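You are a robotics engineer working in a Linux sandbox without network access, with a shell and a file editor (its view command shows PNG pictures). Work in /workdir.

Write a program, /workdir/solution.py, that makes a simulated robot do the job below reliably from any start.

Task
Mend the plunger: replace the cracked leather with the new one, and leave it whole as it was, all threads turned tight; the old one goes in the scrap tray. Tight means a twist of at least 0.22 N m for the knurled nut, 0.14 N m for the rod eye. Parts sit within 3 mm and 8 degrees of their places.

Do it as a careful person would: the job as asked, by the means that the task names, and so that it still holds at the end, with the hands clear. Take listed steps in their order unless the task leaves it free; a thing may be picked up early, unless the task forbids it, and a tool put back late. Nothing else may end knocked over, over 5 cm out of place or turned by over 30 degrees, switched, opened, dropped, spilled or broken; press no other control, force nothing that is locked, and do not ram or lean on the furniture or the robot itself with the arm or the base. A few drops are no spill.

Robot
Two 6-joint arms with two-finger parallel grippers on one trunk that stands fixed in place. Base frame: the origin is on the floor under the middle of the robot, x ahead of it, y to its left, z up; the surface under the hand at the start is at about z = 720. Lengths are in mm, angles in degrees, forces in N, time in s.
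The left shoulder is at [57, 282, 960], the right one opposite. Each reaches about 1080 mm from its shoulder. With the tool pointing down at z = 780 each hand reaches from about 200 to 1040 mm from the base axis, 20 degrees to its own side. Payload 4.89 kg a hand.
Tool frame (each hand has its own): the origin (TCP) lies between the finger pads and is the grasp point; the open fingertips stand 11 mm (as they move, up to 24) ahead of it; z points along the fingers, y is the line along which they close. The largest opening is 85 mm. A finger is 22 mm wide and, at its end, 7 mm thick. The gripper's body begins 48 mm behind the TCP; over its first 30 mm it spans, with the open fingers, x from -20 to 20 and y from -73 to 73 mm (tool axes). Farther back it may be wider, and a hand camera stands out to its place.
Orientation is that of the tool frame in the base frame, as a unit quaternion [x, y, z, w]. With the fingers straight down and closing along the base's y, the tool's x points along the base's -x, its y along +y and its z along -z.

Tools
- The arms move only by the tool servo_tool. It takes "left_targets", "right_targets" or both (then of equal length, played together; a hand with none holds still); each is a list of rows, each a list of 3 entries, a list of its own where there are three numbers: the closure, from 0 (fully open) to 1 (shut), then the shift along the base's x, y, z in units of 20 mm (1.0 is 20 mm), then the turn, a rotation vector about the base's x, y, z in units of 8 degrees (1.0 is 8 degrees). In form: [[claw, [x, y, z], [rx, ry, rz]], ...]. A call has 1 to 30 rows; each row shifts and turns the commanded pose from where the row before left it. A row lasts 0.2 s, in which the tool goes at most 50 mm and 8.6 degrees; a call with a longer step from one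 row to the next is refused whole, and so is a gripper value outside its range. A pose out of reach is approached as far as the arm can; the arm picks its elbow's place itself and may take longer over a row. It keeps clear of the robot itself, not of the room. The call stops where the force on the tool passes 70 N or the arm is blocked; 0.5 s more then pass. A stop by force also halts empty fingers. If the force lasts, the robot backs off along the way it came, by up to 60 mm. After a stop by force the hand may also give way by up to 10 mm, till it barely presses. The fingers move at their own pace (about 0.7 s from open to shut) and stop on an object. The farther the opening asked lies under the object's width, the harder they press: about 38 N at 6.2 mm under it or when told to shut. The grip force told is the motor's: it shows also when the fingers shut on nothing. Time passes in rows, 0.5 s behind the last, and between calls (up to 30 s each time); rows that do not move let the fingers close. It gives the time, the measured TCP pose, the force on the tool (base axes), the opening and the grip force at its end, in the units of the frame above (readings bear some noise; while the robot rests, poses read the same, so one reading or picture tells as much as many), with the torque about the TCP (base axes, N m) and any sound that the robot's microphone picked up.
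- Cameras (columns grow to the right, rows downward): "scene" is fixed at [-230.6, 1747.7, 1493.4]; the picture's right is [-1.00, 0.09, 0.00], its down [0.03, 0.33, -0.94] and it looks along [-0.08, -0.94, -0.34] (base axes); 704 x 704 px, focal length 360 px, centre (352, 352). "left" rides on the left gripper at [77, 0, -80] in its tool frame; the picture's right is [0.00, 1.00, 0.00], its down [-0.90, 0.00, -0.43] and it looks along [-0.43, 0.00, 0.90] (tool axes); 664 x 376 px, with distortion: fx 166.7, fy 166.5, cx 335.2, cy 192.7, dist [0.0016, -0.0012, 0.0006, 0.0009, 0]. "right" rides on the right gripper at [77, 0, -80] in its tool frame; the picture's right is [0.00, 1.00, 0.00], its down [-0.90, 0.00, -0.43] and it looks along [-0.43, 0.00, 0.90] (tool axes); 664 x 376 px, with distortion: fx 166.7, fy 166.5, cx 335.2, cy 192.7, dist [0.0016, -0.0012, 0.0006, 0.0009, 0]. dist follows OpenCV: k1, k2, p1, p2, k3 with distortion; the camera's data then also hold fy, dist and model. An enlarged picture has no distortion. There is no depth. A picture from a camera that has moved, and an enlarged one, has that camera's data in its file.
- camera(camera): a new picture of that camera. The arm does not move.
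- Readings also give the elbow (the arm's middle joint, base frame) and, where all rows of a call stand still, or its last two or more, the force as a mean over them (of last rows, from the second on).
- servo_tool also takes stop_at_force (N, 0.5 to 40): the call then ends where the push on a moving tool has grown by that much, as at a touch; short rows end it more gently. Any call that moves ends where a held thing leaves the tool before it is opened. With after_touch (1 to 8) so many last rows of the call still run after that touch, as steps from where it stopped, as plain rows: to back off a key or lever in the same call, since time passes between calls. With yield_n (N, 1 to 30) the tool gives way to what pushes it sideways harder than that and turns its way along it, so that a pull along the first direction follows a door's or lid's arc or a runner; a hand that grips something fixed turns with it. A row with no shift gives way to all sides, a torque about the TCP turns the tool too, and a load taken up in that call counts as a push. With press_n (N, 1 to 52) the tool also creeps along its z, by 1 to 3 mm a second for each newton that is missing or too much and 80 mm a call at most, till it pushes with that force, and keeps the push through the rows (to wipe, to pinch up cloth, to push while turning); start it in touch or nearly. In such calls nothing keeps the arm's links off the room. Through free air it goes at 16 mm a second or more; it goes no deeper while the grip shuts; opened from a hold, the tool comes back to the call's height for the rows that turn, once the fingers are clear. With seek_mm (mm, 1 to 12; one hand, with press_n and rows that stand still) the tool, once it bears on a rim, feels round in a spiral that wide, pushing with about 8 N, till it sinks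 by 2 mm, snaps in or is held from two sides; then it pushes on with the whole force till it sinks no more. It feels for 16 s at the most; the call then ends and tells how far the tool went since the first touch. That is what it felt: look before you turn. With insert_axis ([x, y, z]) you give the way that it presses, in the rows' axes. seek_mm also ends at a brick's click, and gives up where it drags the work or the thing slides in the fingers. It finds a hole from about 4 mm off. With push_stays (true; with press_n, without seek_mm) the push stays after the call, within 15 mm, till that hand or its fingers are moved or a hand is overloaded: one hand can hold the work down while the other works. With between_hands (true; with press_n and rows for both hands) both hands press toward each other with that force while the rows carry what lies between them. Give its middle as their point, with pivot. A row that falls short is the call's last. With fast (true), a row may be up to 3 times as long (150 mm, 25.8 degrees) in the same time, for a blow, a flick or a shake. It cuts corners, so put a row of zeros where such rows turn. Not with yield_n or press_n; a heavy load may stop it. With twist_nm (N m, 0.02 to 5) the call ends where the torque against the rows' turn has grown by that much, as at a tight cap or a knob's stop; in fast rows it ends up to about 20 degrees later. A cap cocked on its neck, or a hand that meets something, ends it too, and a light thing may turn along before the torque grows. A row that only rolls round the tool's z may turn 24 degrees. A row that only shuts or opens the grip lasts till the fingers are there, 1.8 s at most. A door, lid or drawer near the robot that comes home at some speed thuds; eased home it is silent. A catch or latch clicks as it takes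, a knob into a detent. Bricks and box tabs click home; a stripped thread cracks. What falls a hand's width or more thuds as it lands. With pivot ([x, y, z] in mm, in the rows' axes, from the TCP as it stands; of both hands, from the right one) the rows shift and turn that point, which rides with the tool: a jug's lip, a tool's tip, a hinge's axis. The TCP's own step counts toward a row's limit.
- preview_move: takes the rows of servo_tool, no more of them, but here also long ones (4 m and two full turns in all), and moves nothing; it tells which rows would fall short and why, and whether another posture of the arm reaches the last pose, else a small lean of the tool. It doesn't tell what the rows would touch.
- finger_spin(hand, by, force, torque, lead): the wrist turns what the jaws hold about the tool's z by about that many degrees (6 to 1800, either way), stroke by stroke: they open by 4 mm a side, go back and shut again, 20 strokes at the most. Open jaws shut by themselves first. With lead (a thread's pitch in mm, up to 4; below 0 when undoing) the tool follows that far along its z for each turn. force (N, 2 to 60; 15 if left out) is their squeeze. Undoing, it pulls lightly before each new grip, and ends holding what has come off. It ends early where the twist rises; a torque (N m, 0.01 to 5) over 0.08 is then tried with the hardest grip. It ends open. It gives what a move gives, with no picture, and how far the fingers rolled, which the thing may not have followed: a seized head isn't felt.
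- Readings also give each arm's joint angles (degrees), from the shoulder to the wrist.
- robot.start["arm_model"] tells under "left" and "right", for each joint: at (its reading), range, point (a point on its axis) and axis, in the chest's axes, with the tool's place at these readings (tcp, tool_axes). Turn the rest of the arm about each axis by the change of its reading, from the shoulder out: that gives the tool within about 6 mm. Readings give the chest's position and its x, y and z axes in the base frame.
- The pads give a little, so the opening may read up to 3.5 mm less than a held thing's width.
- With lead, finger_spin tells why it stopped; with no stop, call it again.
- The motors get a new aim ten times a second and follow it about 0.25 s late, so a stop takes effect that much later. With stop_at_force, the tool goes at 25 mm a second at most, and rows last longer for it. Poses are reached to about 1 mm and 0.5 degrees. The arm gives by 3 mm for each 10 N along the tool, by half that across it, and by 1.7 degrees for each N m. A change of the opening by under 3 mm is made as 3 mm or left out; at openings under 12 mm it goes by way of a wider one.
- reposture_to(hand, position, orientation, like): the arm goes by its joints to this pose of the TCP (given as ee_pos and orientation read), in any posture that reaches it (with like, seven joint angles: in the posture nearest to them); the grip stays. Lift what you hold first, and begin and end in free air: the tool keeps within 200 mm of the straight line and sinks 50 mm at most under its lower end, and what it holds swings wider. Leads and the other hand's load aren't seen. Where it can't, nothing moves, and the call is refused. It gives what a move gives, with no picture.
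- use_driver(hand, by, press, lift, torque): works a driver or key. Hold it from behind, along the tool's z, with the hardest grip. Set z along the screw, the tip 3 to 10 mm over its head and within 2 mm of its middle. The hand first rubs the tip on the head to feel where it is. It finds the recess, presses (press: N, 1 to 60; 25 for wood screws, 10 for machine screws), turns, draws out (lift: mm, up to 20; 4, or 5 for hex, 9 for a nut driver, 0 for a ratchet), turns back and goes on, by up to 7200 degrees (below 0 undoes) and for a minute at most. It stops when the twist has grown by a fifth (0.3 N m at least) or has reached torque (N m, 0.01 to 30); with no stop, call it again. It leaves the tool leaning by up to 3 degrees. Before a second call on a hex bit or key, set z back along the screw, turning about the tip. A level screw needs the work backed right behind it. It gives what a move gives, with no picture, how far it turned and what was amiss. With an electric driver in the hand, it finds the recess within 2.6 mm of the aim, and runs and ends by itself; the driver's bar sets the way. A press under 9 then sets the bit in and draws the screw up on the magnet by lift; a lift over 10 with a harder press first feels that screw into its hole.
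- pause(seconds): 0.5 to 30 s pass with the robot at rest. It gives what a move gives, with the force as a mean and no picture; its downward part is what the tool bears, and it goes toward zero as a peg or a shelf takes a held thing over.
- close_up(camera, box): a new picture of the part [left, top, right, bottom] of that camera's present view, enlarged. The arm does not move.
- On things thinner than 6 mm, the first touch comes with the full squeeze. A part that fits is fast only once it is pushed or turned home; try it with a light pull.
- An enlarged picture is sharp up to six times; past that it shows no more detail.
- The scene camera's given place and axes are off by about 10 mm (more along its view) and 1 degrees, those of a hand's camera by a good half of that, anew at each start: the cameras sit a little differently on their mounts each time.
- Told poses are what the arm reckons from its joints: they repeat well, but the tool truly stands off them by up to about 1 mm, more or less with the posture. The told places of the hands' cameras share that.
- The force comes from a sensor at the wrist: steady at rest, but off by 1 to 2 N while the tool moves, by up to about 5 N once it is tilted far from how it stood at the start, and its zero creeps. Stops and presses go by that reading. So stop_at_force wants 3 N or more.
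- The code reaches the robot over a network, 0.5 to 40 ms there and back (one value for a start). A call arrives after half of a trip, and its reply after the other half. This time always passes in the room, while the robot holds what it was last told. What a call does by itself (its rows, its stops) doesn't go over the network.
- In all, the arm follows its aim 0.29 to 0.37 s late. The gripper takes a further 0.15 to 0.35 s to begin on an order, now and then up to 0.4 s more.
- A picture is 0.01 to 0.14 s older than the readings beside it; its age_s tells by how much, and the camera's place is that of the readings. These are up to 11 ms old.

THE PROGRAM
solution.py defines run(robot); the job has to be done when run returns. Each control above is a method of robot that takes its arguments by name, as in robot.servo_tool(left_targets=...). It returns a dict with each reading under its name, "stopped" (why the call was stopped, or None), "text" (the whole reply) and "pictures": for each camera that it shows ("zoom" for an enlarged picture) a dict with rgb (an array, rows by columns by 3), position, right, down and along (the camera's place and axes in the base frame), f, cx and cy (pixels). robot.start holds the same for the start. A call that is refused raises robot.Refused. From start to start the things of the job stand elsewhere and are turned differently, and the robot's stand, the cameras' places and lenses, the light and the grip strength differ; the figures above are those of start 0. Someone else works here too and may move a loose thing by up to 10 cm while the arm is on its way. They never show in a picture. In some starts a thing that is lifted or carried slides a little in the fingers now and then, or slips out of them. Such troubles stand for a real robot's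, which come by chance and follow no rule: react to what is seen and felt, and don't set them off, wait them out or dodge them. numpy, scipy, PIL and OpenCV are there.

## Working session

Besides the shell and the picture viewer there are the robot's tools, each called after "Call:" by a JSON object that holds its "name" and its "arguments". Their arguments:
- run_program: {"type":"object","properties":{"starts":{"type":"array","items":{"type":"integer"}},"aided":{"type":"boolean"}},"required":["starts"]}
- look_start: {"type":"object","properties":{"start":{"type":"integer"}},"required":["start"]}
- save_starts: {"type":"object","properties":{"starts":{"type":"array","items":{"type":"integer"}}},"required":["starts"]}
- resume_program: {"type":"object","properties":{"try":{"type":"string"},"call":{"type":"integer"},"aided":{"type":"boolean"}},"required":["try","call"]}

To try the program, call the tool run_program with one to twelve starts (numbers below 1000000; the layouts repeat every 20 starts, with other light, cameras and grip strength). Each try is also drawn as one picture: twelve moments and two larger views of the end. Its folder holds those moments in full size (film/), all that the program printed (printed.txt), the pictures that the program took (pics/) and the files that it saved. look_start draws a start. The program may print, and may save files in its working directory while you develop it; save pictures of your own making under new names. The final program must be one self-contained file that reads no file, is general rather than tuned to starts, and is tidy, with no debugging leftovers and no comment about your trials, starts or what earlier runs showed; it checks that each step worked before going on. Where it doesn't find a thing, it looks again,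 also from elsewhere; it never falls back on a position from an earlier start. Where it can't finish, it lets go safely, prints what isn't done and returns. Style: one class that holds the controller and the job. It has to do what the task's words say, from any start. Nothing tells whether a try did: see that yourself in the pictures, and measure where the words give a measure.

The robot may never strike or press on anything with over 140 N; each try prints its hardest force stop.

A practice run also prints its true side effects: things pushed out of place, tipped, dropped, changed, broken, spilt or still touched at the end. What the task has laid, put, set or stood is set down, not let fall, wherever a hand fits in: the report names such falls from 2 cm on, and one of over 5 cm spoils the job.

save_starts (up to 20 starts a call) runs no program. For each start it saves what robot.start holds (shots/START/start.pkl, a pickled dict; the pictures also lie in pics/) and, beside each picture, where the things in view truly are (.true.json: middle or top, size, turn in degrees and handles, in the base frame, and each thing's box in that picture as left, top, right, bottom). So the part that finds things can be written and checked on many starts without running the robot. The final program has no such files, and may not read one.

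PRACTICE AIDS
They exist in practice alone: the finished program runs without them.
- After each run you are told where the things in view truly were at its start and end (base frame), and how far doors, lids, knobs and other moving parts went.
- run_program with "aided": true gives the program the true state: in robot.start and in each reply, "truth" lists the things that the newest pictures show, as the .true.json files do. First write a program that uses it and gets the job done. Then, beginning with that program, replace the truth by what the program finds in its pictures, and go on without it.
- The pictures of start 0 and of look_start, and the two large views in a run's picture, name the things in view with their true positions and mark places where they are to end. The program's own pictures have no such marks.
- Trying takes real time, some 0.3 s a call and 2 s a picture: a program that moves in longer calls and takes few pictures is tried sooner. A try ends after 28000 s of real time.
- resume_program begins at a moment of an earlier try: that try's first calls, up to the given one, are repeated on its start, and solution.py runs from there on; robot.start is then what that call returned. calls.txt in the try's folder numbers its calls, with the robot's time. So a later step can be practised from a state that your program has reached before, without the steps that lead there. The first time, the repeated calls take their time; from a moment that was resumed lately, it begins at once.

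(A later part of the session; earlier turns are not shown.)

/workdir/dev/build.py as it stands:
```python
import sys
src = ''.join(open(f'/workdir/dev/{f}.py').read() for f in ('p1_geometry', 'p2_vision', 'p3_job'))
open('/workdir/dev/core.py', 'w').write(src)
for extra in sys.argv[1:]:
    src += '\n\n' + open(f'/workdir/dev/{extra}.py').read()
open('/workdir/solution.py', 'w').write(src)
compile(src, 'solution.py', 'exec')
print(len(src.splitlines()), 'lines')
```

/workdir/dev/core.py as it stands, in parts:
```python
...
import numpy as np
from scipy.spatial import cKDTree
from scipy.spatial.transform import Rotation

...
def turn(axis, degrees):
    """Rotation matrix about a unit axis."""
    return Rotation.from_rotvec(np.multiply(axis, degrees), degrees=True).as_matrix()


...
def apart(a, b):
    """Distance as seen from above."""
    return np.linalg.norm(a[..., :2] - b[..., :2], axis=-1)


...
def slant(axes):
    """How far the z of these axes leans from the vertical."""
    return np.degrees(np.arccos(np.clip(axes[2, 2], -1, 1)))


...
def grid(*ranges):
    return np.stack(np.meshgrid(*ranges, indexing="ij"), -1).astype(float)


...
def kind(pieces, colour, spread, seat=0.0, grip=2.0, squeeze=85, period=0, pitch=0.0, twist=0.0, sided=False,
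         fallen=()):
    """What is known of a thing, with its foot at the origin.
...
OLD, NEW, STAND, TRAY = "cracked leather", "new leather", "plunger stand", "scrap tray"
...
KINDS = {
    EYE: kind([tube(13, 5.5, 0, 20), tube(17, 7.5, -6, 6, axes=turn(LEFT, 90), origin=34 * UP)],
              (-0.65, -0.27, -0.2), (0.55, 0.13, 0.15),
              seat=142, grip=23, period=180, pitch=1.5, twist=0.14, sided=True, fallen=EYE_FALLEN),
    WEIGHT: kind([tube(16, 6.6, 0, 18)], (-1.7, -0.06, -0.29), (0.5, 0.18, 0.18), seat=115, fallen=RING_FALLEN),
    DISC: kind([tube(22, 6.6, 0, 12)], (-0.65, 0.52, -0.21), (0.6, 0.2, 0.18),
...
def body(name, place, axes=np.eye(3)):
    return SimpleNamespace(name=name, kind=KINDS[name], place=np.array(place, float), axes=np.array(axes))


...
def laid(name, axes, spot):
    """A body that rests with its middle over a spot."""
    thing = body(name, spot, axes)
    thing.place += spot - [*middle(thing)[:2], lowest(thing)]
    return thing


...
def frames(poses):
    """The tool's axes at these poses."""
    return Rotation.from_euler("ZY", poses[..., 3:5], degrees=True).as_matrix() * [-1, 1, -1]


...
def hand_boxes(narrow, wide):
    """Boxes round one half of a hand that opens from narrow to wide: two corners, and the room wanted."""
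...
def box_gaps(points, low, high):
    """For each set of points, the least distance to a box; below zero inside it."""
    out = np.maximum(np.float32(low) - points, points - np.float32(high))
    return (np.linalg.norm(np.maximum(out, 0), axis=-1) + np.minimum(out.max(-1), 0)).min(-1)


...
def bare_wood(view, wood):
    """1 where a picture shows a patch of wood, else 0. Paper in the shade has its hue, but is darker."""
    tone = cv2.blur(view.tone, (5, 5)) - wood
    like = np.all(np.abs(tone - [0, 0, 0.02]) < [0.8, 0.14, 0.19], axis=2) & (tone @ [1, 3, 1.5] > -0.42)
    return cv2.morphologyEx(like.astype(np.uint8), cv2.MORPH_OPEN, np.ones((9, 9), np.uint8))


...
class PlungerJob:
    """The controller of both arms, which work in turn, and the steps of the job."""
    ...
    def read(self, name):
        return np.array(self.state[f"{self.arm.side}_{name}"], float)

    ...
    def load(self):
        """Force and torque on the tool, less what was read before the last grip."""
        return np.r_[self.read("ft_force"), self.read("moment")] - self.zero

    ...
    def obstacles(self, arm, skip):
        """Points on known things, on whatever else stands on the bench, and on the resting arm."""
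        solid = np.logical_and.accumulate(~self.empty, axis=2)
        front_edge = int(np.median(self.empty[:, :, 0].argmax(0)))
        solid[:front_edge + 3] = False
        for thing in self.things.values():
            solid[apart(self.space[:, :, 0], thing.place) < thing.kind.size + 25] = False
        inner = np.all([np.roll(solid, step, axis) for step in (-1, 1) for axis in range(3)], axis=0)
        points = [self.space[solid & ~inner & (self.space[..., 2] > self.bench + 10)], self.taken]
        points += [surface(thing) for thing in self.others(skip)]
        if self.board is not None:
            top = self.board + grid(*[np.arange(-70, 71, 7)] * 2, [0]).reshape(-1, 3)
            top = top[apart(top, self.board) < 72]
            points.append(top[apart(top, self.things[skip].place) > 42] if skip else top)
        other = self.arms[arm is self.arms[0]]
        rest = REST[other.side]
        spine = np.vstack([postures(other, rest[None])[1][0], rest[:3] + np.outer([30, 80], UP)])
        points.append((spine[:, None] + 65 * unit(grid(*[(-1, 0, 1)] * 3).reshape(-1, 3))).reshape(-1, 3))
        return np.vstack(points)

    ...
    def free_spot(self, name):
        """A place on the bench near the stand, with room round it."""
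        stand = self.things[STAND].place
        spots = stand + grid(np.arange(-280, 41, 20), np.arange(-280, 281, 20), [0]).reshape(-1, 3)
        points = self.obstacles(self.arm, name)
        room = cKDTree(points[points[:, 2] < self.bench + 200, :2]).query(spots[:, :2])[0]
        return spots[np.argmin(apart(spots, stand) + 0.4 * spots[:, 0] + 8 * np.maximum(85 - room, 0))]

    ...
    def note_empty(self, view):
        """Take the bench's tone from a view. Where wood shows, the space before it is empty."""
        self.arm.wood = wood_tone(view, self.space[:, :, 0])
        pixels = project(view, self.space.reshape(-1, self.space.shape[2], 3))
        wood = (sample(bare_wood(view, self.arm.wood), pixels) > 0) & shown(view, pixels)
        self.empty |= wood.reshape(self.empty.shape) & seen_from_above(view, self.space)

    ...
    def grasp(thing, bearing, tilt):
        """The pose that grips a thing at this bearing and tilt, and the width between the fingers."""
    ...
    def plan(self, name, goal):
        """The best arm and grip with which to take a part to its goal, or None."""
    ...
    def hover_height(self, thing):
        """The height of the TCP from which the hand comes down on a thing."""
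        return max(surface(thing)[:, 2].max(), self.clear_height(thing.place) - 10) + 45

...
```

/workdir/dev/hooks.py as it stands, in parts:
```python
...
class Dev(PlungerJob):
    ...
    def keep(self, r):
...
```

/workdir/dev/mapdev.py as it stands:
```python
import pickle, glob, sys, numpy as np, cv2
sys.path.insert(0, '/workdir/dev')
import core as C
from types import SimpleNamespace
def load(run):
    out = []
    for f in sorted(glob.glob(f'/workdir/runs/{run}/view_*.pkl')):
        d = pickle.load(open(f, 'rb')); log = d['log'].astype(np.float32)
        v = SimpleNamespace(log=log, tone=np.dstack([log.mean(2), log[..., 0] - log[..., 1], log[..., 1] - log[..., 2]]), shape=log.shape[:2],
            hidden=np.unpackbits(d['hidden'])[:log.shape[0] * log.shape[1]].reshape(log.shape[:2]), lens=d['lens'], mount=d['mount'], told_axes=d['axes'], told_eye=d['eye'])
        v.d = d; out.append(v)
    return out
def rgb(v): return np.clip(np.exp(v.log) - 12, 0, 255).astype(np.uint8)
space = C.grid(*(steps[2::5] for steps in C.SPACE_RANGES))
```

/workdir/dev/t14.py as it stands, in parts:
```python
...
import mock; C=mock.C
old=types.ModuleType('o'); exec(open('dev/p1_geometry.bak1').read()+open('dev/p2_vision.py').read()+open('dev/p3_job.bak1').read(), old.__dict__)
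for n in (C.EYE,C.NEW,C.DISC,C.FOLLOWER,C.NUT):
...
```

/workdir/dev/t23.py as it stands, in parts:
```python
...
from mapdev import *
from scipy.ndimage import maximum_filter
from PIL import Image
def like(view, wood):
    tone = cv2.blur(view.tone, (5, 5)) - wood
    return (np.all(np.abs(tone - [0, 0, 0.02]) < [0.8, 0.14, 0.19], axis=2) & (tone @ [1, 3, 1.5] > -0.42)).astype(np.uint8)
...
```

View /tmp/map.png

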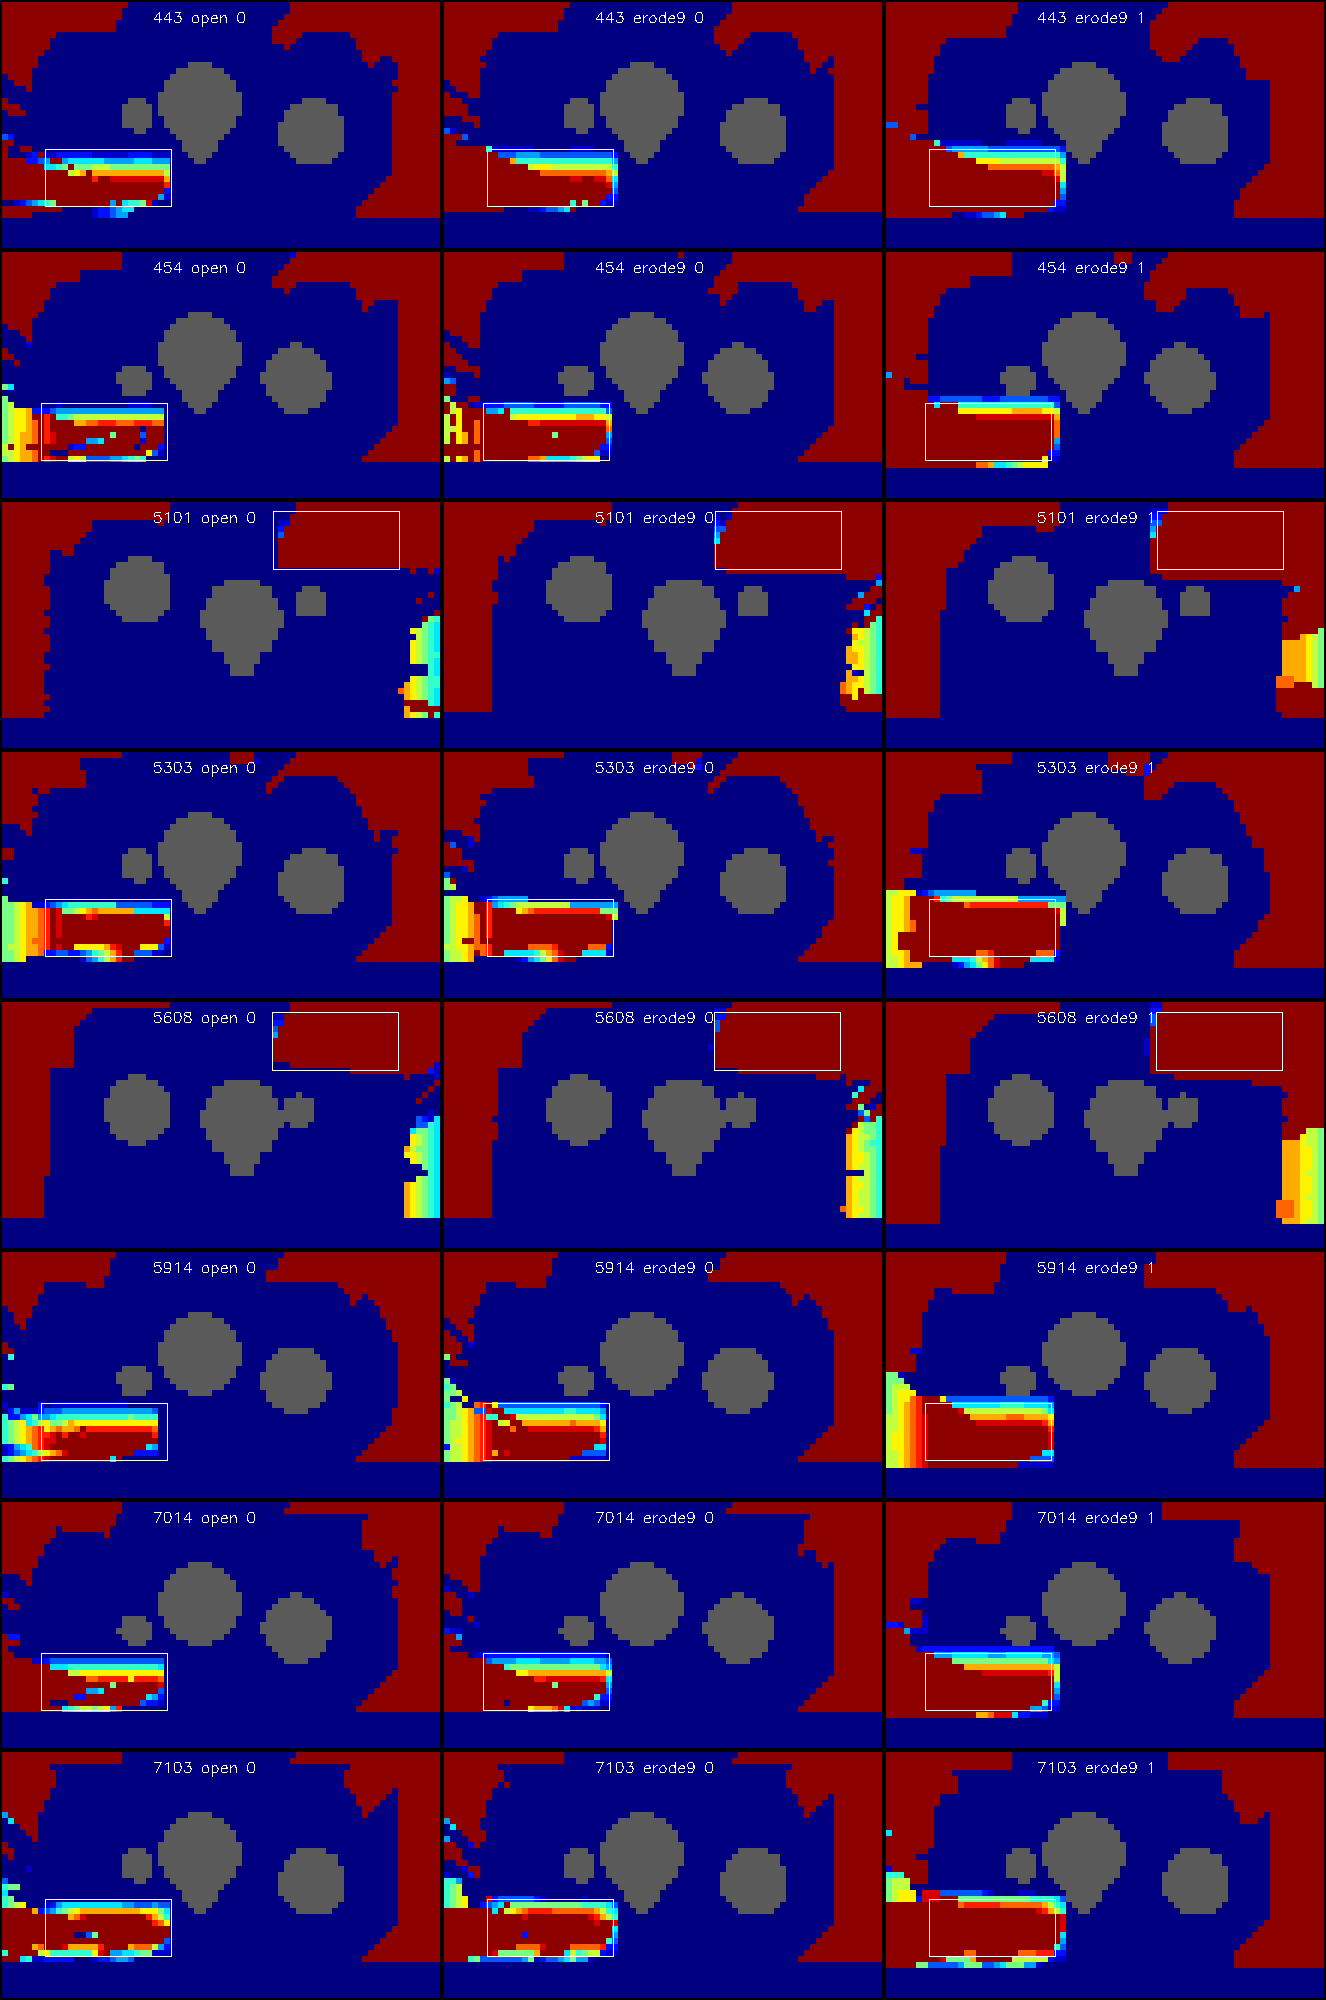

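```bash
cd /workdir && python3 - <<'EOF'
import re
p='dev/p1_geometry.py'; s=open(p).read()
s=s.replace("from scipy.spatial import cKDTree\n","from scipy.ndimage import maximum_filter\nfrom scipy.spatial import cKDTree, distance_matrix\n")
open(p,'w').write(s)
p='dev/p2_vision.py'; s=open(p).read()
s=s.replace('"""1 where a picture shows a patch of wood, else 0.','"""1 well inside the patches of wood in a picture, else 0.')
s=s.replace("    return cv2.morphologyEx(like.astype(np.uint8), cv2.MORPH_OPEN, np.ones((9, 9), np.uint8))","    return cv2.erode(like.astype(np.uint8), np.ones((9, 9), np.uint8))")
open(p,'w').write(s)
p='dev/p3_job.py'; s=open(p).read()
old=s[s.index('        """Points on known things, on whatever else'):s.index("        inner = np.all([np.roll")]
new='''        """Points on known things, round whatever else stands on the bench, and on the resting arm."""
        unknown = np.ones_like(self.empty)
        front_edge = int(np.median(self.empty[:, :, 0].argmax(0)))
        unknown[:front_edge + 3] = False
        for thing in self.things.values():
            unknown[apart(self.space[:, :, 0], thing.place) < thing.kind.size + 25] = False
        solid = unknown & maximum_filter(unknown & np.logical_and.accumulate(~self.empty, axis=2), (3, 3, 1))
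'''
s=s.replace(old,new)
old=s[s.index('        """A place on the bench near the stand'):s.index("        return spots[np.argmin(")]
new='''        """A place on the bench near the stand, with room round it; the more, the taller its neighbours."""
        stand = self.things[STAND].place
        spots = stand + grid(np.arange(-280, 41, 20), np.arange(-280, 281, 20), [0]).reshape(-1, 3)
        points = self.obstacles(self.arm, name)
        points = points[points[:, 2] < self.bench + 250]
        tall = np.maximum(points[:, 2] - self.bench - 60, 0)
        room = (distance_matrix(spots[:, :2], points[:, :2]) - 0.3 * tall).min(1)
'''
s=s.replace(old,new)
open(p,'w').write(s)
EOF
python3 dev/build.py; cat > dev/t24.py <<'EOF'
"""Plans on recorded maps: old against new."""
import sys, time, types; sys.path.insert(0, '/workdir/dev')
from mapdev import *
def mod(f):
    m = types.ModuleType('m'); exec(compile(open(f).read(), f, 'exec'), m.__dict__); return m
M = dict(old=mod('/workdir/dev/final_v1.py'), new=mod('/workdir/dev/core.py'))
class R: pass
def job(m, run, upto=99):
    r = R(); r.start = pickle.load(open(f'/workdir/shots/{int(run[9:]) % 20}/start.pkl', 'rb')); J = m.PlungerJob(r); J.empty[:] = False
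    V = load(run)[:upto]; J.arm = J.arms[0]
    for v in V: J.note_empty(v)
    for n, (p, a) in V[-1].d['things'].items(): J.things[n] = m.body(n, p, a)
    J.board = np.r_[J.things[m.NEW].place[:2], 730]; J.ring_heading = 90
    return J, V
if __name__ == '__main__':
  for run in sorted(glob.glob('/workdir/runs/028_*')):
    run = run.split('/')[-1]
    for k, m in M.items():
        J, V = job(m, run, 12); out = []
        for n in (m.EYE, m.WEIGHT, m.DISC, m.NUT, m.FOLLOWER):
            t0 = time.time(); s = J.free_spot(n); dt = time.time() - t0; p = J.plan(n, 'bench'); J.things[n] = m.laid(n, np.eye(3), s); out.append('%d,%d c%.1f' % (*s[:2], p.cost))
        p = J.plan(m.OLD, m.TRAY); out.append('old %s %.1f' % (p.arm.side, p.cost)); J.things[m.OLD] = m.laid(m.OLD, np.eye(3), J.things[m.TRAY].place + [0, 0, 4])
        p = J.plan(m.NEW, 'rod'); out.append('new %s %.1f b%d t%d' % (p.arm.side, p.cost, p.bearing, p.tilt))
        print(run[9:], k, ' | '.join(out), 'dt %.2f' % dt)
EOF
python3 dev/t24.py
```

```text
1367 lines
443 old 609,70 c0.0 | 629,-49 c0.6 | 529,10 c0.1 | 729,-89 c0.7 | 529,-109 c0.7 | old right 0.3 | new right 0.4 b89 t-35 dt 0.01
443 new 609,30 c0.0 | 649,-69 c0.6 | 509,10 c0.1 | 749,-89 c0.7 | 549,-89 c0.7 | old right 0.3 | new right 0.4 b89 t-35 dt 0.11
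454 old 609,70 c0.0 | 629,-49 c0.6 | 529,10 c0.1 | 729,-89 c0.7 | 489,110 c0.7 | old right 0.3 | new right 0.4 b90 t-35 dt 0.01
454 new 609,50 c0.0 | 629,-49 c0.6 | 529,-9 c0.1 | 729,-89 c0.7 | 549,-129 c0.7 | old right 0.3 | new right 0.5 b120 t-35 dt 0.11
5101 old 559,-70 c0.0 | 579,-190 c0.6 | 579,49 c0.1 | 479,-130 c0.7 | 479,-10 c0.7 | old right 0.3 | new right 0.3 b0 t-35 dt 0.01
5101 new 559,-70 c0.0 | 579,-190 c0.6 | 579,49 c0.1 | 479,-130 c0.7 | 479,-10 c0.7 | old right 0.3 | new right 0.3 b0 t-35 dt 0.11
5303 old 610,69 c0.0 | 630,-50 c0.6 | 530,9 c0.1 | 730,-90 c0.7 | 530,-110 c0.7 | old right 0.3 | new right 0.4 b89 t-35 dt 0.01
5303 new 610,29 c0.0 | 650,-70 c0.6 | 510,9 c0.1 | 750,-90 c0.7 | 550,-90 c0.7 | old right 0.3 | new right 0.4 b89 t-35 dt 0.13
5608 old 560,-70 c0.0 | 580,-190 c0.6 | 580,49 c0.1 | 480,-130 c0.7 | 480,-10 c0.7 | old right 0.3 | new right 0.3 b0 t-35 dt 0.01
5608 new 560,-70 c0.0 | 580,-190 c0.6 | 580,49 c0.1 | 480,-130 c0.7 | 480,-10 c0.7 | old right 0.3 | new right 0.3 b0 t-35 dt 0.11
5914 old 609,70 c-0.0 | 629,-49 c0.6 | 529,10 c0.1 | 529,130 c0.7 | 729,-89 c0.7 | old right 0.3 | new right 0.4 b89 t-35 dt 0.01
5914 new 609,70 c-0.0 | 629,-49 c0.6 | 529,10 c0.1 | 729,-89 c0.7 | 529,-109 c0.7 | old right 0.3 | new right 0.5 b119 t-35 dt 0.12
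7014 old 609,69 c-0.0 | 629,-50 c0.6 | 529,9 c0.1 | 729,-90 c0.7 | 489,109 c0.7 | old right 0.3 | new right 0.4 b89 t-35 dt 0.01
7014 new 609,49 c-0.0 | 629,-50 c0.6 | 529,-10 c0.1 | 729,-90 c0.7 | 549,-130 c0.7 | old right 0.3 | new right 0.5 b119 t-35 dt 0.12
7103 old 609,70 c0.0 | 629,-49 c0.6 | 529,10 c0.1 | 729,-89 c0.7 | 529,-109 c0.7 | old right 0.3 | new right 0.4 b90 t-35 dt 0.01
7103 new 609,10 c0.1 | 689,-89 c0.6 | 509,-9 c0.1 | 589,-89 c0.7 | 789,-89 c0.7 | old right 0.3 | new right 0.4 b90 t-35 dt 0.12
```

```bash
cd /workdir && cat > dev/t25.py <<'EOF'
import sys; sys.path.insert(0, '/workdir/dev')
from t24 import *
def leaflet_points(c):
    sg = 1 if c[1] > 0 else -1
    u, y = np.meshgrid(np.linspace(0, 1, 50), np.linspace(-210, 210, 80)); u, y = u.ravel(), y.ravel()
    face = np.c_[c[0] + sg * (96 - 92 * u), c[1] + y, 720 + 265 * u]; base = np.c_[c[0] + 96 - 192 * u, c[1] + y, 722 + 0 * u]
    return np.vstack([face, base])
for run in sys.argv[1:]:
    rng = np.random.default_rng(1); JJ = {k: job(m, run)[0] for k, m in M.items()}; c = load(run)[-1].d['truth']['pump leaflet']['centre']; LP = leaflet_points(c)
    res = {k: [] for k in M}
    for i in range(24):
        name = [C.NEW, C.NUT, C.EYE, C.FOLLOWER][i % 4]; kind = C.KINDS[name]; d = kind.size + rng.uniform(0, 50)
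        spot = np.array([c[0] + 96 + d, c[1] - 210 + rng.uniform(0, 250), 720.]) if i % 8 < 4 else np.array([c[0] + rng.uniform(-40, 96), c[1] - 210 - d, 720.])
        ways = [np.eye(3), *[f for f, _ in kind.fallen]]; axes = C.turn(C.UP, rng.uniform(0, 360)) @ ways[rng.integers(len(ways))]; line = f'{name:14s} {spot[:2].round()} d {d:.0f} slant {C.slant(axes):3.0f}'
        for k, m in M.items():
            J = JJ[k]; keep, board = dict(J.things), J.board; J.board = None
            J.things = {n: t for n, t in keep.items() if C.apart(t.place, spot) > 70 or n == C.STAND}; t = J.things[name] = m.laid(name, axes, spot)
            p = J.plan(name, 'bench')
            if p:
                pose, w = J.grasp(t, p.bearing, p.tilt); g = 99
                for z in np.linspace(pose[2], J.hover_height(t), 5):
                    L = (LP - np.r_[pose[:2], z]) @ m.frames(pose); L[:, 1] = np.abs(L[:, 1]); g = min(g, *[m.box_gaps(L, lo, hi) for lo, hi, _ in m.hand_boxes(w, w + 14)])
                line += f' | {k} cost {p.cost:4.1f} tilt {p.tilt:3d} true gap {g:4.0f}'; res[k].append(g)
            else: line += f' | {k} NONE                            '; res[k].append(np.nan)
            J.things, J.board = keep, board
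        print(line, flush=True)
    for k, g in res.items(): g = np.array(g); print(run, k, 'no plan', np.isnan(g).sum(), 'hits', (g < 0).sum(), 'deep', (g < -8).sum())
EOF
(python3 dev/t25.py 028_start5914 > /tmp/a.txt & python3 dev/t25.py 028_start5303 > /tmp/b.txt; wait); cat /tmp/a.txt /tmp/b.txt
```

```text
new leather    [642. 418.] d 56 slant 180 | old cost  5.4 tilt  48 true gap   42 | new cost  5.5 tilt  48 true gap   42
knurled nut    [620. 286.] d 34 slant  90 | old cost  0.6 tilt -44 true gap    9 | new cost  6.1 tilt  35 true gap   24
rod eye        [635. 317.] d 49 slant  83 | old cost  0.3 tilt -35 true gap    8 | new cost  5.1 tilt  35 true gap   31
follower ring  [640. 262.] d 54 slant  90 | old cost  0.4 tilt -35 true gap   17 | new cost  5.4 tilt   0 true gap   38
new leather    [512. 134.] d 46 slant  90 | old cost  3.3 tilt   0 true gap   -8 | new cost  4.2 tilt -44 true gap   27
knurled nut    [486. 151.] d 29 slant   0 | old cost  0.7 tilt -17 true gap    4 | new cost  0.7 tilt -17 true gap   16
rod eye        [516. 138.] d 42 slant  83 | old cost  0.3 tilt -35 true gap   40 | new cost  0.3 tilt -35 true gap   40
follower ring  [524. 117.] d 63 slant  90 | old cost  1.2 tilt -35 true gap   59 | new cost  1.3 tilt -35 true gap   59
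new leather    [625. 422.] d 39 slant   0 | old cost  1.3 tilt  17 true gap    8 | new cost  1.4 tilt  48 true gap   25
knurled nut    [636. 374.] d 50 slant   0 | old cost  0.9 tilt  48 true gap    4 | new cost  1.4 tilt  35 true gap   23
rod eye        [660. 190.] d 74 slant  83 | old cost  3.1 tilt   0 true gap   25 | new cost  3.3 tilt  17 true gap   29
follower ring  [616. 340.] d 30 slant   0 | old cost  0.3 tilt  35 true gap    2 | new cost  0.8 tilt  35 true gap   20
new leather    [485. 120.] d 60 slant  90 | old cost  0.5 tilt -44 true gap   35 | new cost  0.4 tilt  58 true gap   40
knurled nut    [552. 136.] d 44 slant  90 | old cost  0.4 tilt -35 true gap   27 | new cost  0.4 tilt -35 true gap   27
rod eye        [543. 111.] d 69 slant  83 | old cost  0.3 tilt -35 true gap   41 | new cost  0.4 tilt -35 true gap   41
follower ring  [476. 113.] d 67 slant   0 | old cost  0.0 tilt   0 true gap   25 | new cost  0.1 tilt -17 true gap   37
new leather    [659. 395.] d 73 slant   0 | old cost  0.9 tilt  48 true gap   14 | new cost  1.5 tilt  35 true gap   60
knurled nut    [618. 182.] d 32 slant   0 | old cost  0.6 tilt   0 true gap  -12 | new cost  0.7 tilt -17 true gap    1
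rod eye        [650. 389.] d 64 slant 102 | old cost  4.5 tilt  48 true gap   19 | new cost  5.6 tilt  35 true gap   44
follower ring  [645. 381.] d 59 slant   0 | old cost  0.2 tilt  35 true gap   11 | new cost  0.7 tilt  35 true gap   50
new leather    [516. 142.] d 38 slant 180 | old cost  4.8 tilt -35 true gap    0 | new cost  4.8 tilt  48 true gap   26
knurled nut    [453. 132.] d 48 slant   0 | old cost  0.6 tilt   0 true gap   13 | new cost  0.7 tilt -17 true gap   21
rod eye        [562. 106.] d 74 slant   0 | old cost  0.0 tilt   0 true gap   12 | new cost  0.0 tilt   0 true gap   12
follower ring  [555. 141.] d 39 slant  90 | old cost  1.7 tilt -35 true gap   40 | new cost  4.1 tilt -17 true gap   19
028_start5914 old no plan 0 hits 2 deep 2
028_start5914 new no plan 0 hits 0 deep 0
new leather    [655. 402.] d 56 slant 180 | old cost  5.2 tilt  48 true gap    2 | new cost  4.5 tilt  48 true gap   42
knurled nut    [633. 270.] d 34 slant  90 | old cost  1.1 tilt -35 true gap    8 | new cost  5.8 tilt  35 true gap   24
rod eye        [648. 301.] d 49 slant  83 | old cost  0.4 tilt -35 true gap    8 | new NONE                            
follower ring  [653. 246.] d 54 slant  90 | old cost  0.6 tilt -35 true gap   17 | new cost  5.0 tilt -17 true gap   38
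new leather    [525. 118.] d 46 slant  90 | old cost  4.1 tilt -17 true gap   24 | new cost  3.2 tilt -35 true gap   29
knurled nut    [499. 135.] d 29 slant   0 | old cost  0.7 tilt -17 true gap    6 | new cost  0.8 tilt -35 true gap   14
rod eye        [529. 122.] d 42 slant  83 | old cost  0.3 tilt -35 true gap   40 | new cost  0.3 tilt -35 true gap   40
follower ring  [537. 101.] d 63 slant  90 | old cost  3.1 tilt   0 true gap   18 | new cost  3.1 tilt -17 true gap   44
new leather    [638. 406.] d 39 slant   0 | old cost  1.3 tilt  35 true gap   23 | new cost  1.5 tilt  48 true gap   25
knurled nut    [649. 358.] d 50 slant   0 | old cost  1.1 tilt  35 true gap    6 | new cost  1.4 tilt  35 true gap   35
rod eye        [673. 174.] d 74 slant  83 | old cost  3.1 tilt   0 true gap   25 | new cost  3.8 tilt  17 true gap   29
follower ring  [629. 324.] d 30 slant   0 | old cost  0.4 tilt  48 true gap    4 | new cost  0.7 tilt  35 true gap   20
new leather    [498. 104.] d 60 slant  90 | old cost  0.5 tilt  48 true gap   37 | new cost  0.3 tilt -44 true gap   35
knurled nut    [565. 120.] d 44 slant  90 | old cost  0.4 tilt -35 true gap   27 | new cost  0.8 tilt  48 true gap   28
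rod eye        [556.  95.] d 69 slant  83 | old cost  0.3 tilt -35 true gap   41 | new cost  0.9 tilt -35 true gap   41
follower ring  [489.  97.] d 67 slant   0 | old cost  0.0 tilt   0 true gap   17 | new cost  0.1 tilt -17 true gap   42
new leather    [672. 379.] d 73 slant   0 | old cost  0.9 tilt  48 true gap   14 | new cost  1.7 tilt  35 true gap   40
knurled nut    [631. 166.] d 32 slant   0 | old cost  0.6 tilt   0 true gap   -1 | new cost  0.8 tilt -17 true gap   21
rod eye        [663. 373.] d 64 slant 102 | old cost  4.9 tilt  35 true gap   21 | new cost  5.4 tilt  35 true gap   44
follower ring  [658. 365.] d 59 slant   0 | old cost  0.3 tilt  35 true gap   21 | new cost  0.7 tilt  35 true gap   50
new leather    [529. 126.] d 38 slant 180 | old cost  4.8 tilt -35 true gap    9 | new cost  3.8 tilt  48 true gap   18
knurled nut    [466. 116.] d 48 slant   0 | old cost  0.7 tilt -17 true gap   14 | new cost  0.7 tilt -17 true gap   28
rod eye        [575.  90.] d 74 slant   0 | old cost  0.0 tilt   0 true gap   12 | new cost  0.2 tilt -35 true gap   49
follower ring  [568. 125.] d 39 slant  90 | old cost  0.3 tilt -44 true gap   40 | new cost  0.2 tilt -44 true gap   40
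028_start5303 old no plan 0 hits 1 deep 0
028_start5303 new no plan 1 hits 0 deep 0
```

```bash
cd /workdir && cat dev/t18.py; python3 dev/t18.py 024 | cut -c1-220 | head -60; grep -n "guess rod eye\|RELEASED rod eye" runs/024_start20*/log.txt | cut -c1-200 | head -20; sed -n '/start_thread/p' runs/024_start201/log.txt | cut -c1-260
```

```text
"""Thread starts: press force, heights, and the turn at which it got tight."""
import glob,re,sys
for pat in sys.argv[1:]:
  for f in sorted(glob.glob('runs/%s*/log.txt'%pat)):
    L=open(f).read().splitlines()
    def P(l): return eval(re.search(r'-> (\[[^]]*\])',l)[1]), eval(re.search(r'F (\[[^]]*\])',l)[1])
    for i,l in enumerate(L):
        if 'start_thread>roll' in l:
            a,b,c=P(L[i-2]),P(L[i-1]),P(l)
            tot=0; prev=None
            for m in L[i:]:
                if 'RELEASED' in m or 'TROUBLE' in m: break
                if '->' in m: last=P(m)[0][3]
                if 'tighten>roll' in m: end=last
            name=m.split()[2:4]
            if name[0]!='rod': continue
            print(f[5:-8], name[1], 'z', a[0][2], b[0][2], c[0][2], 'Fz', a[1][2], b[1][2], c[1][2], 'side', b[1][:2], c[1][:2], 'start', a[0][3], 'end', round((end-a[0][3]+90)%180-90,1))
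024_start201 eye z 917.2 917.2 916.8 Fz -2.1 3.9 2.2 side [2.1, -2.8] [-0.6, -2.7] start 88.1 end -2.3
024_start202 eye z 918.5 918.5 918.3 Fz 0.3 4.2 4.4 side [-0.5, 0.2] [-1.4, -1.0] start 90.4 end -1.9
024_start203 eye z 918.2 918.2 917.8 Fz 0.1 4.3 4.2 side [0.3, -0.9] [0.5, -0.8] start 90.4 end -2.3
024_start204 eye z 918.1 918.1 917.7 Fz 0.6 5.0 3.8 side [-0.5, -3.0] [-0.8, -3.3] start 90.6 end -1.7
024_start205 eye z 918.0 918.0 917.6 Fz 0.2 4.2 4.1 side [-1.0, -0.4] [-1.2, -0.5] start 89.4 end -2.7
024_start206 eye z 919.1 919.1 918.8 Fz -2.7 0.5 2.2 side [3.0, -0.5] [0.7, 0.0] start 90.2 end -16.7
024_start208 eye z 918.3 918.3 917.9 Fz 0.5 4.0 3.6 side [-0.6, -0.5] [-0.7, -0.6] start 90.9 end -2.4
024_start209 eye z 918.8 918.8 918.4 Fz 0.2 4.0 4.1 side [-1.0, -0.7] [-1.5, 2.3] start 89.9 end -2.3
024_start211 eye z 918.9 918.9 918.5 Fz -0.1 4.6 4.4 side [-4.1, -1.4] [-1.4, -3.1] start 89.8 end -1.7
024_start214 eye z 918.6 918.6 918.2 Fz -2.3 1.7 0.5 side [-3.0, 1.6] [-4.6, 0.7] start 89.4 end -2.2
024_start217 eye z 917.9 917.9 917.6 Fz -2.7 3.2 3.6 side [-0.3, -3.3] [-2.5, -1.2] start 89.7 end -2.5
024_start219 eye z 918.6 918.6 918.2 Fz 0.0 4.4 4.5 side [-3.0, 2.0] [0.0, -0.8] start 89.8 end -2.2
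runs/024_start201/log.txt:17:  39.7   guess rod eye #18 n 12 score [0.81, 0.81, 0.81] colour 0.86 at [698.5, -68.5, 862.2] OK cpu 0.7
runs/024_start201/log.txt:67: 137.1 RELEASED rod eye at [559.2, -68.8, 720.1]
runs/024_start201/log.txt:68: 137.1   guess rod eye #20 n 1 score [0.84] colour 0.92 at [558.4, -67.9, 720.0] OK cpu 0.1
runs/024_start201/log.txt:385: 672.6   guess rod eye #70 n 1 score [0.83] colour 0.94 at [558.5, -68.7, 720.0] OK cpu 0.1
runs/024_start201/log.txt:388: 676.0   guess rod eye #71 n 1 score [0.73] colour 0.85 at [558.6, -67.8, 720.0] OK cpu 0.1
runs/024_start201/log.txt:449: 784.4 RELEASED rod eye at [699.2, -69.5, 862.0]
runs/024_start201/log.txt:452: 787.6   guess rod eye #74 n 12 score [0.82, 0.82, 0.82] colour 0.89 at [698.5, -68.1, 861.8] OK cpu 0.5
runs/024_start202/log.txt:17:  39.5   guess rod eye #18 n 12 score [0.81, 0.81, 0.8] colour 0.72 at [650.2, -120.1, 862.0] OK cpu 0.8
runs/024_start202/log.txt:66: 140.6 RELEASED rod eye at [510.5, -120.0, 719.9]
runs/024_start202/log.txt:67: 140.6   guess rod eye #20 n 1 score [0.83] colour 0.59 at [510.6, -120.3, 720.0] OK cpu 0.1
runs/024_start202/log.txt:359: 648.1   guess rod eye #69 n 1 score [0.82] colour 0.63 at [510.6, -119.8, 720.0] OK cpu 0.1
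runs/024_start202/log.txt:362: 651.0   guess rod eye #70 n 1 score [0.83] colour 0.47 at [510.5, -119.9, 720.0] OK cpu 0.1
runs/024_start202/log.txt:422: 760.8 RELEASED rod eye at [650.0, -119.8, 862.0]
runs/024_start202/log.txt:425: 764.0   guess rod eye #73 n 12 score [0.8, 0.8, 0.8] colour 0.80 at [650.2, -119.9, 862.0] OK cpu 0.5
runs/024_start203/log.txt:24:  44.8   guess rod eye #25 n 12 score [0.82, 0.82, 0.81] colour 0.63 at [750.9, 69.4, 862.0] OK cpu 0.7
runs/024_start203/log.txt:47:  92.7   guess rod eye #41 n 12 score [0.82, 0.81, 0.81] colour 0.60 at [750.7, 69.2, 862.7] OK cpu 0.6
runs/024_start203/log.txt:96: 191.7 RELEASED rod eye at [610.9, 69.6, 719.5]
runs/024_start203/log.txt:97: 191.7   guess rod eye #43 n 1 score [0.83] colour 0.93 at [610.9, 68.8, 720.0] OK cpu 0.1
runs/024_start203/log.txt:383: 693.6   guess rod eye #92 n 1 score [0.82] colour 0.85 at [611.1, 70.0, 720.0] OK cpu 0.1
runs/024_start203/log.txt:386: 696.1   guess rod eye #93 n 1 score [0.69] colour 0.36 at [610.9, 69.7, 720.0] OK cpu 0.1
 487.1     screw_down>start_thread r 1 [0.0, 0.0, -2.5, 0.0, 0.0, 0.0] -> [698.2, -69.3, 845.8, 0.5, -0.3] F [-1.3, -4.0, 4.6] M [0.04, 0.1, 0.01] op 33.1 42.0 H at [698.4, -69.3, 820.6] yaw None 
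 490.1     start_thread>roll r 12 [0.0, 0.0, -0.5, 0.0, 0.0, -90.0] -> [699.3, -68.3, 845.3, -89.6, -0.4] F [2.4, -0.4, 3.7] M [-0.02, 0.08, 0.04] op 33.1 41.8 H at [699.2, -68.5, 820.1] yaw None 
 490.9     screw_down>start_thread r 1 [0.0, 0.0, 2.5, 0.0, 0.0, 0.0] -> [699.3, -68.3, 845.3, -89.6, -0.4] F [3.3, 0.3, -2.1] M [-0.03, -0.04, 0.04] op 33.1 41.4 H at [699.3, -68.5, 820.1] yaw None 
 492.3     start_thread>comes_free r 4 [0.0, 0.0, 4.0, 0.0, 0.0, 0.0] -> [699.3, -68.3, 845.3, -89.6, -0.4] F [5.6, 1.2, -10.6] M [0.05, -0.08, 0.04] op 33.1 41.4 H at [699.2, -68.5, 820.1] yaw None 
 493.1     start_thread>comes_free r 1 [0.0, 0.0, -4.0, 0.0, 0.0, 0.0] -> [699.3, -68.3, 845.3, -89.6, -0.4] F [3.4, 0.0, -2.3] M [0.03, -0.02, 0.05] op 33.1 41.7 H at [699.3, -68.5, 820.1] yaw None 
 692.1     screw_down>start_thread r 1 [0.0, 0.0, -2.5, 0.0, 0.0, 0.0] -> [699.5, -69.4, 917.2, 88.1, 0.4] F [2.1, -2.8, 3.9] M [-0.1, 0.06, 0.0] op 11.9 41.8 H at [699.5, -70.0, 870.0] yaw None 
 695.1     start_thread>roll r 12 [0.0, 0.0, -0.4, 0.0, 0.0, -90.0] -> [699.3, -69.2, 916.8, -1.4, 0.3] F [-0.6, -2.7, 2.2] M [-0.23, 0.01, 0.01] op 11.9 41.8 H at [698.7, -69.4, 869.6] yaw None 
 695.9     screw_down>start_thread r 1 [0.0, 0.0, 2.5, 0.0, 0.0, 0.0] -> [699.3, -69.2, 916.8, -1.4, 0.3] F [-0.1, -2.4, -1.4] M [-0.22, -0.02, 0.0] op 11.9 41.5 H at [698.7, -69.4, 869.6] yaw None 
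 697.3     start_thread>comes_free r 4 [0.0, 0.0, 4.0, 0.0, 0.0, 0.0] -> [699.3, -69.3, 916.8, -1.4, 0.3] F [1.8, -2.2, -9.4] M [-0.12, -0.06, 0.02] op 11.9 41.8 H at [698.7, -69.4, 869.6] yaw None 
 698.1     start_thread>comes_free r 1 [0.0, 0.0, -4.0, 0.0, 0.0, 0.0] -> [699.3, -69.2, 916.8, -1.4, 0.3] F [-0.2, -2.4, -1.6] M [-0.21, -0.02, 0.0] op 11.9 41.4 H at [698.7, -69.3, 869.6] yaw None 
```

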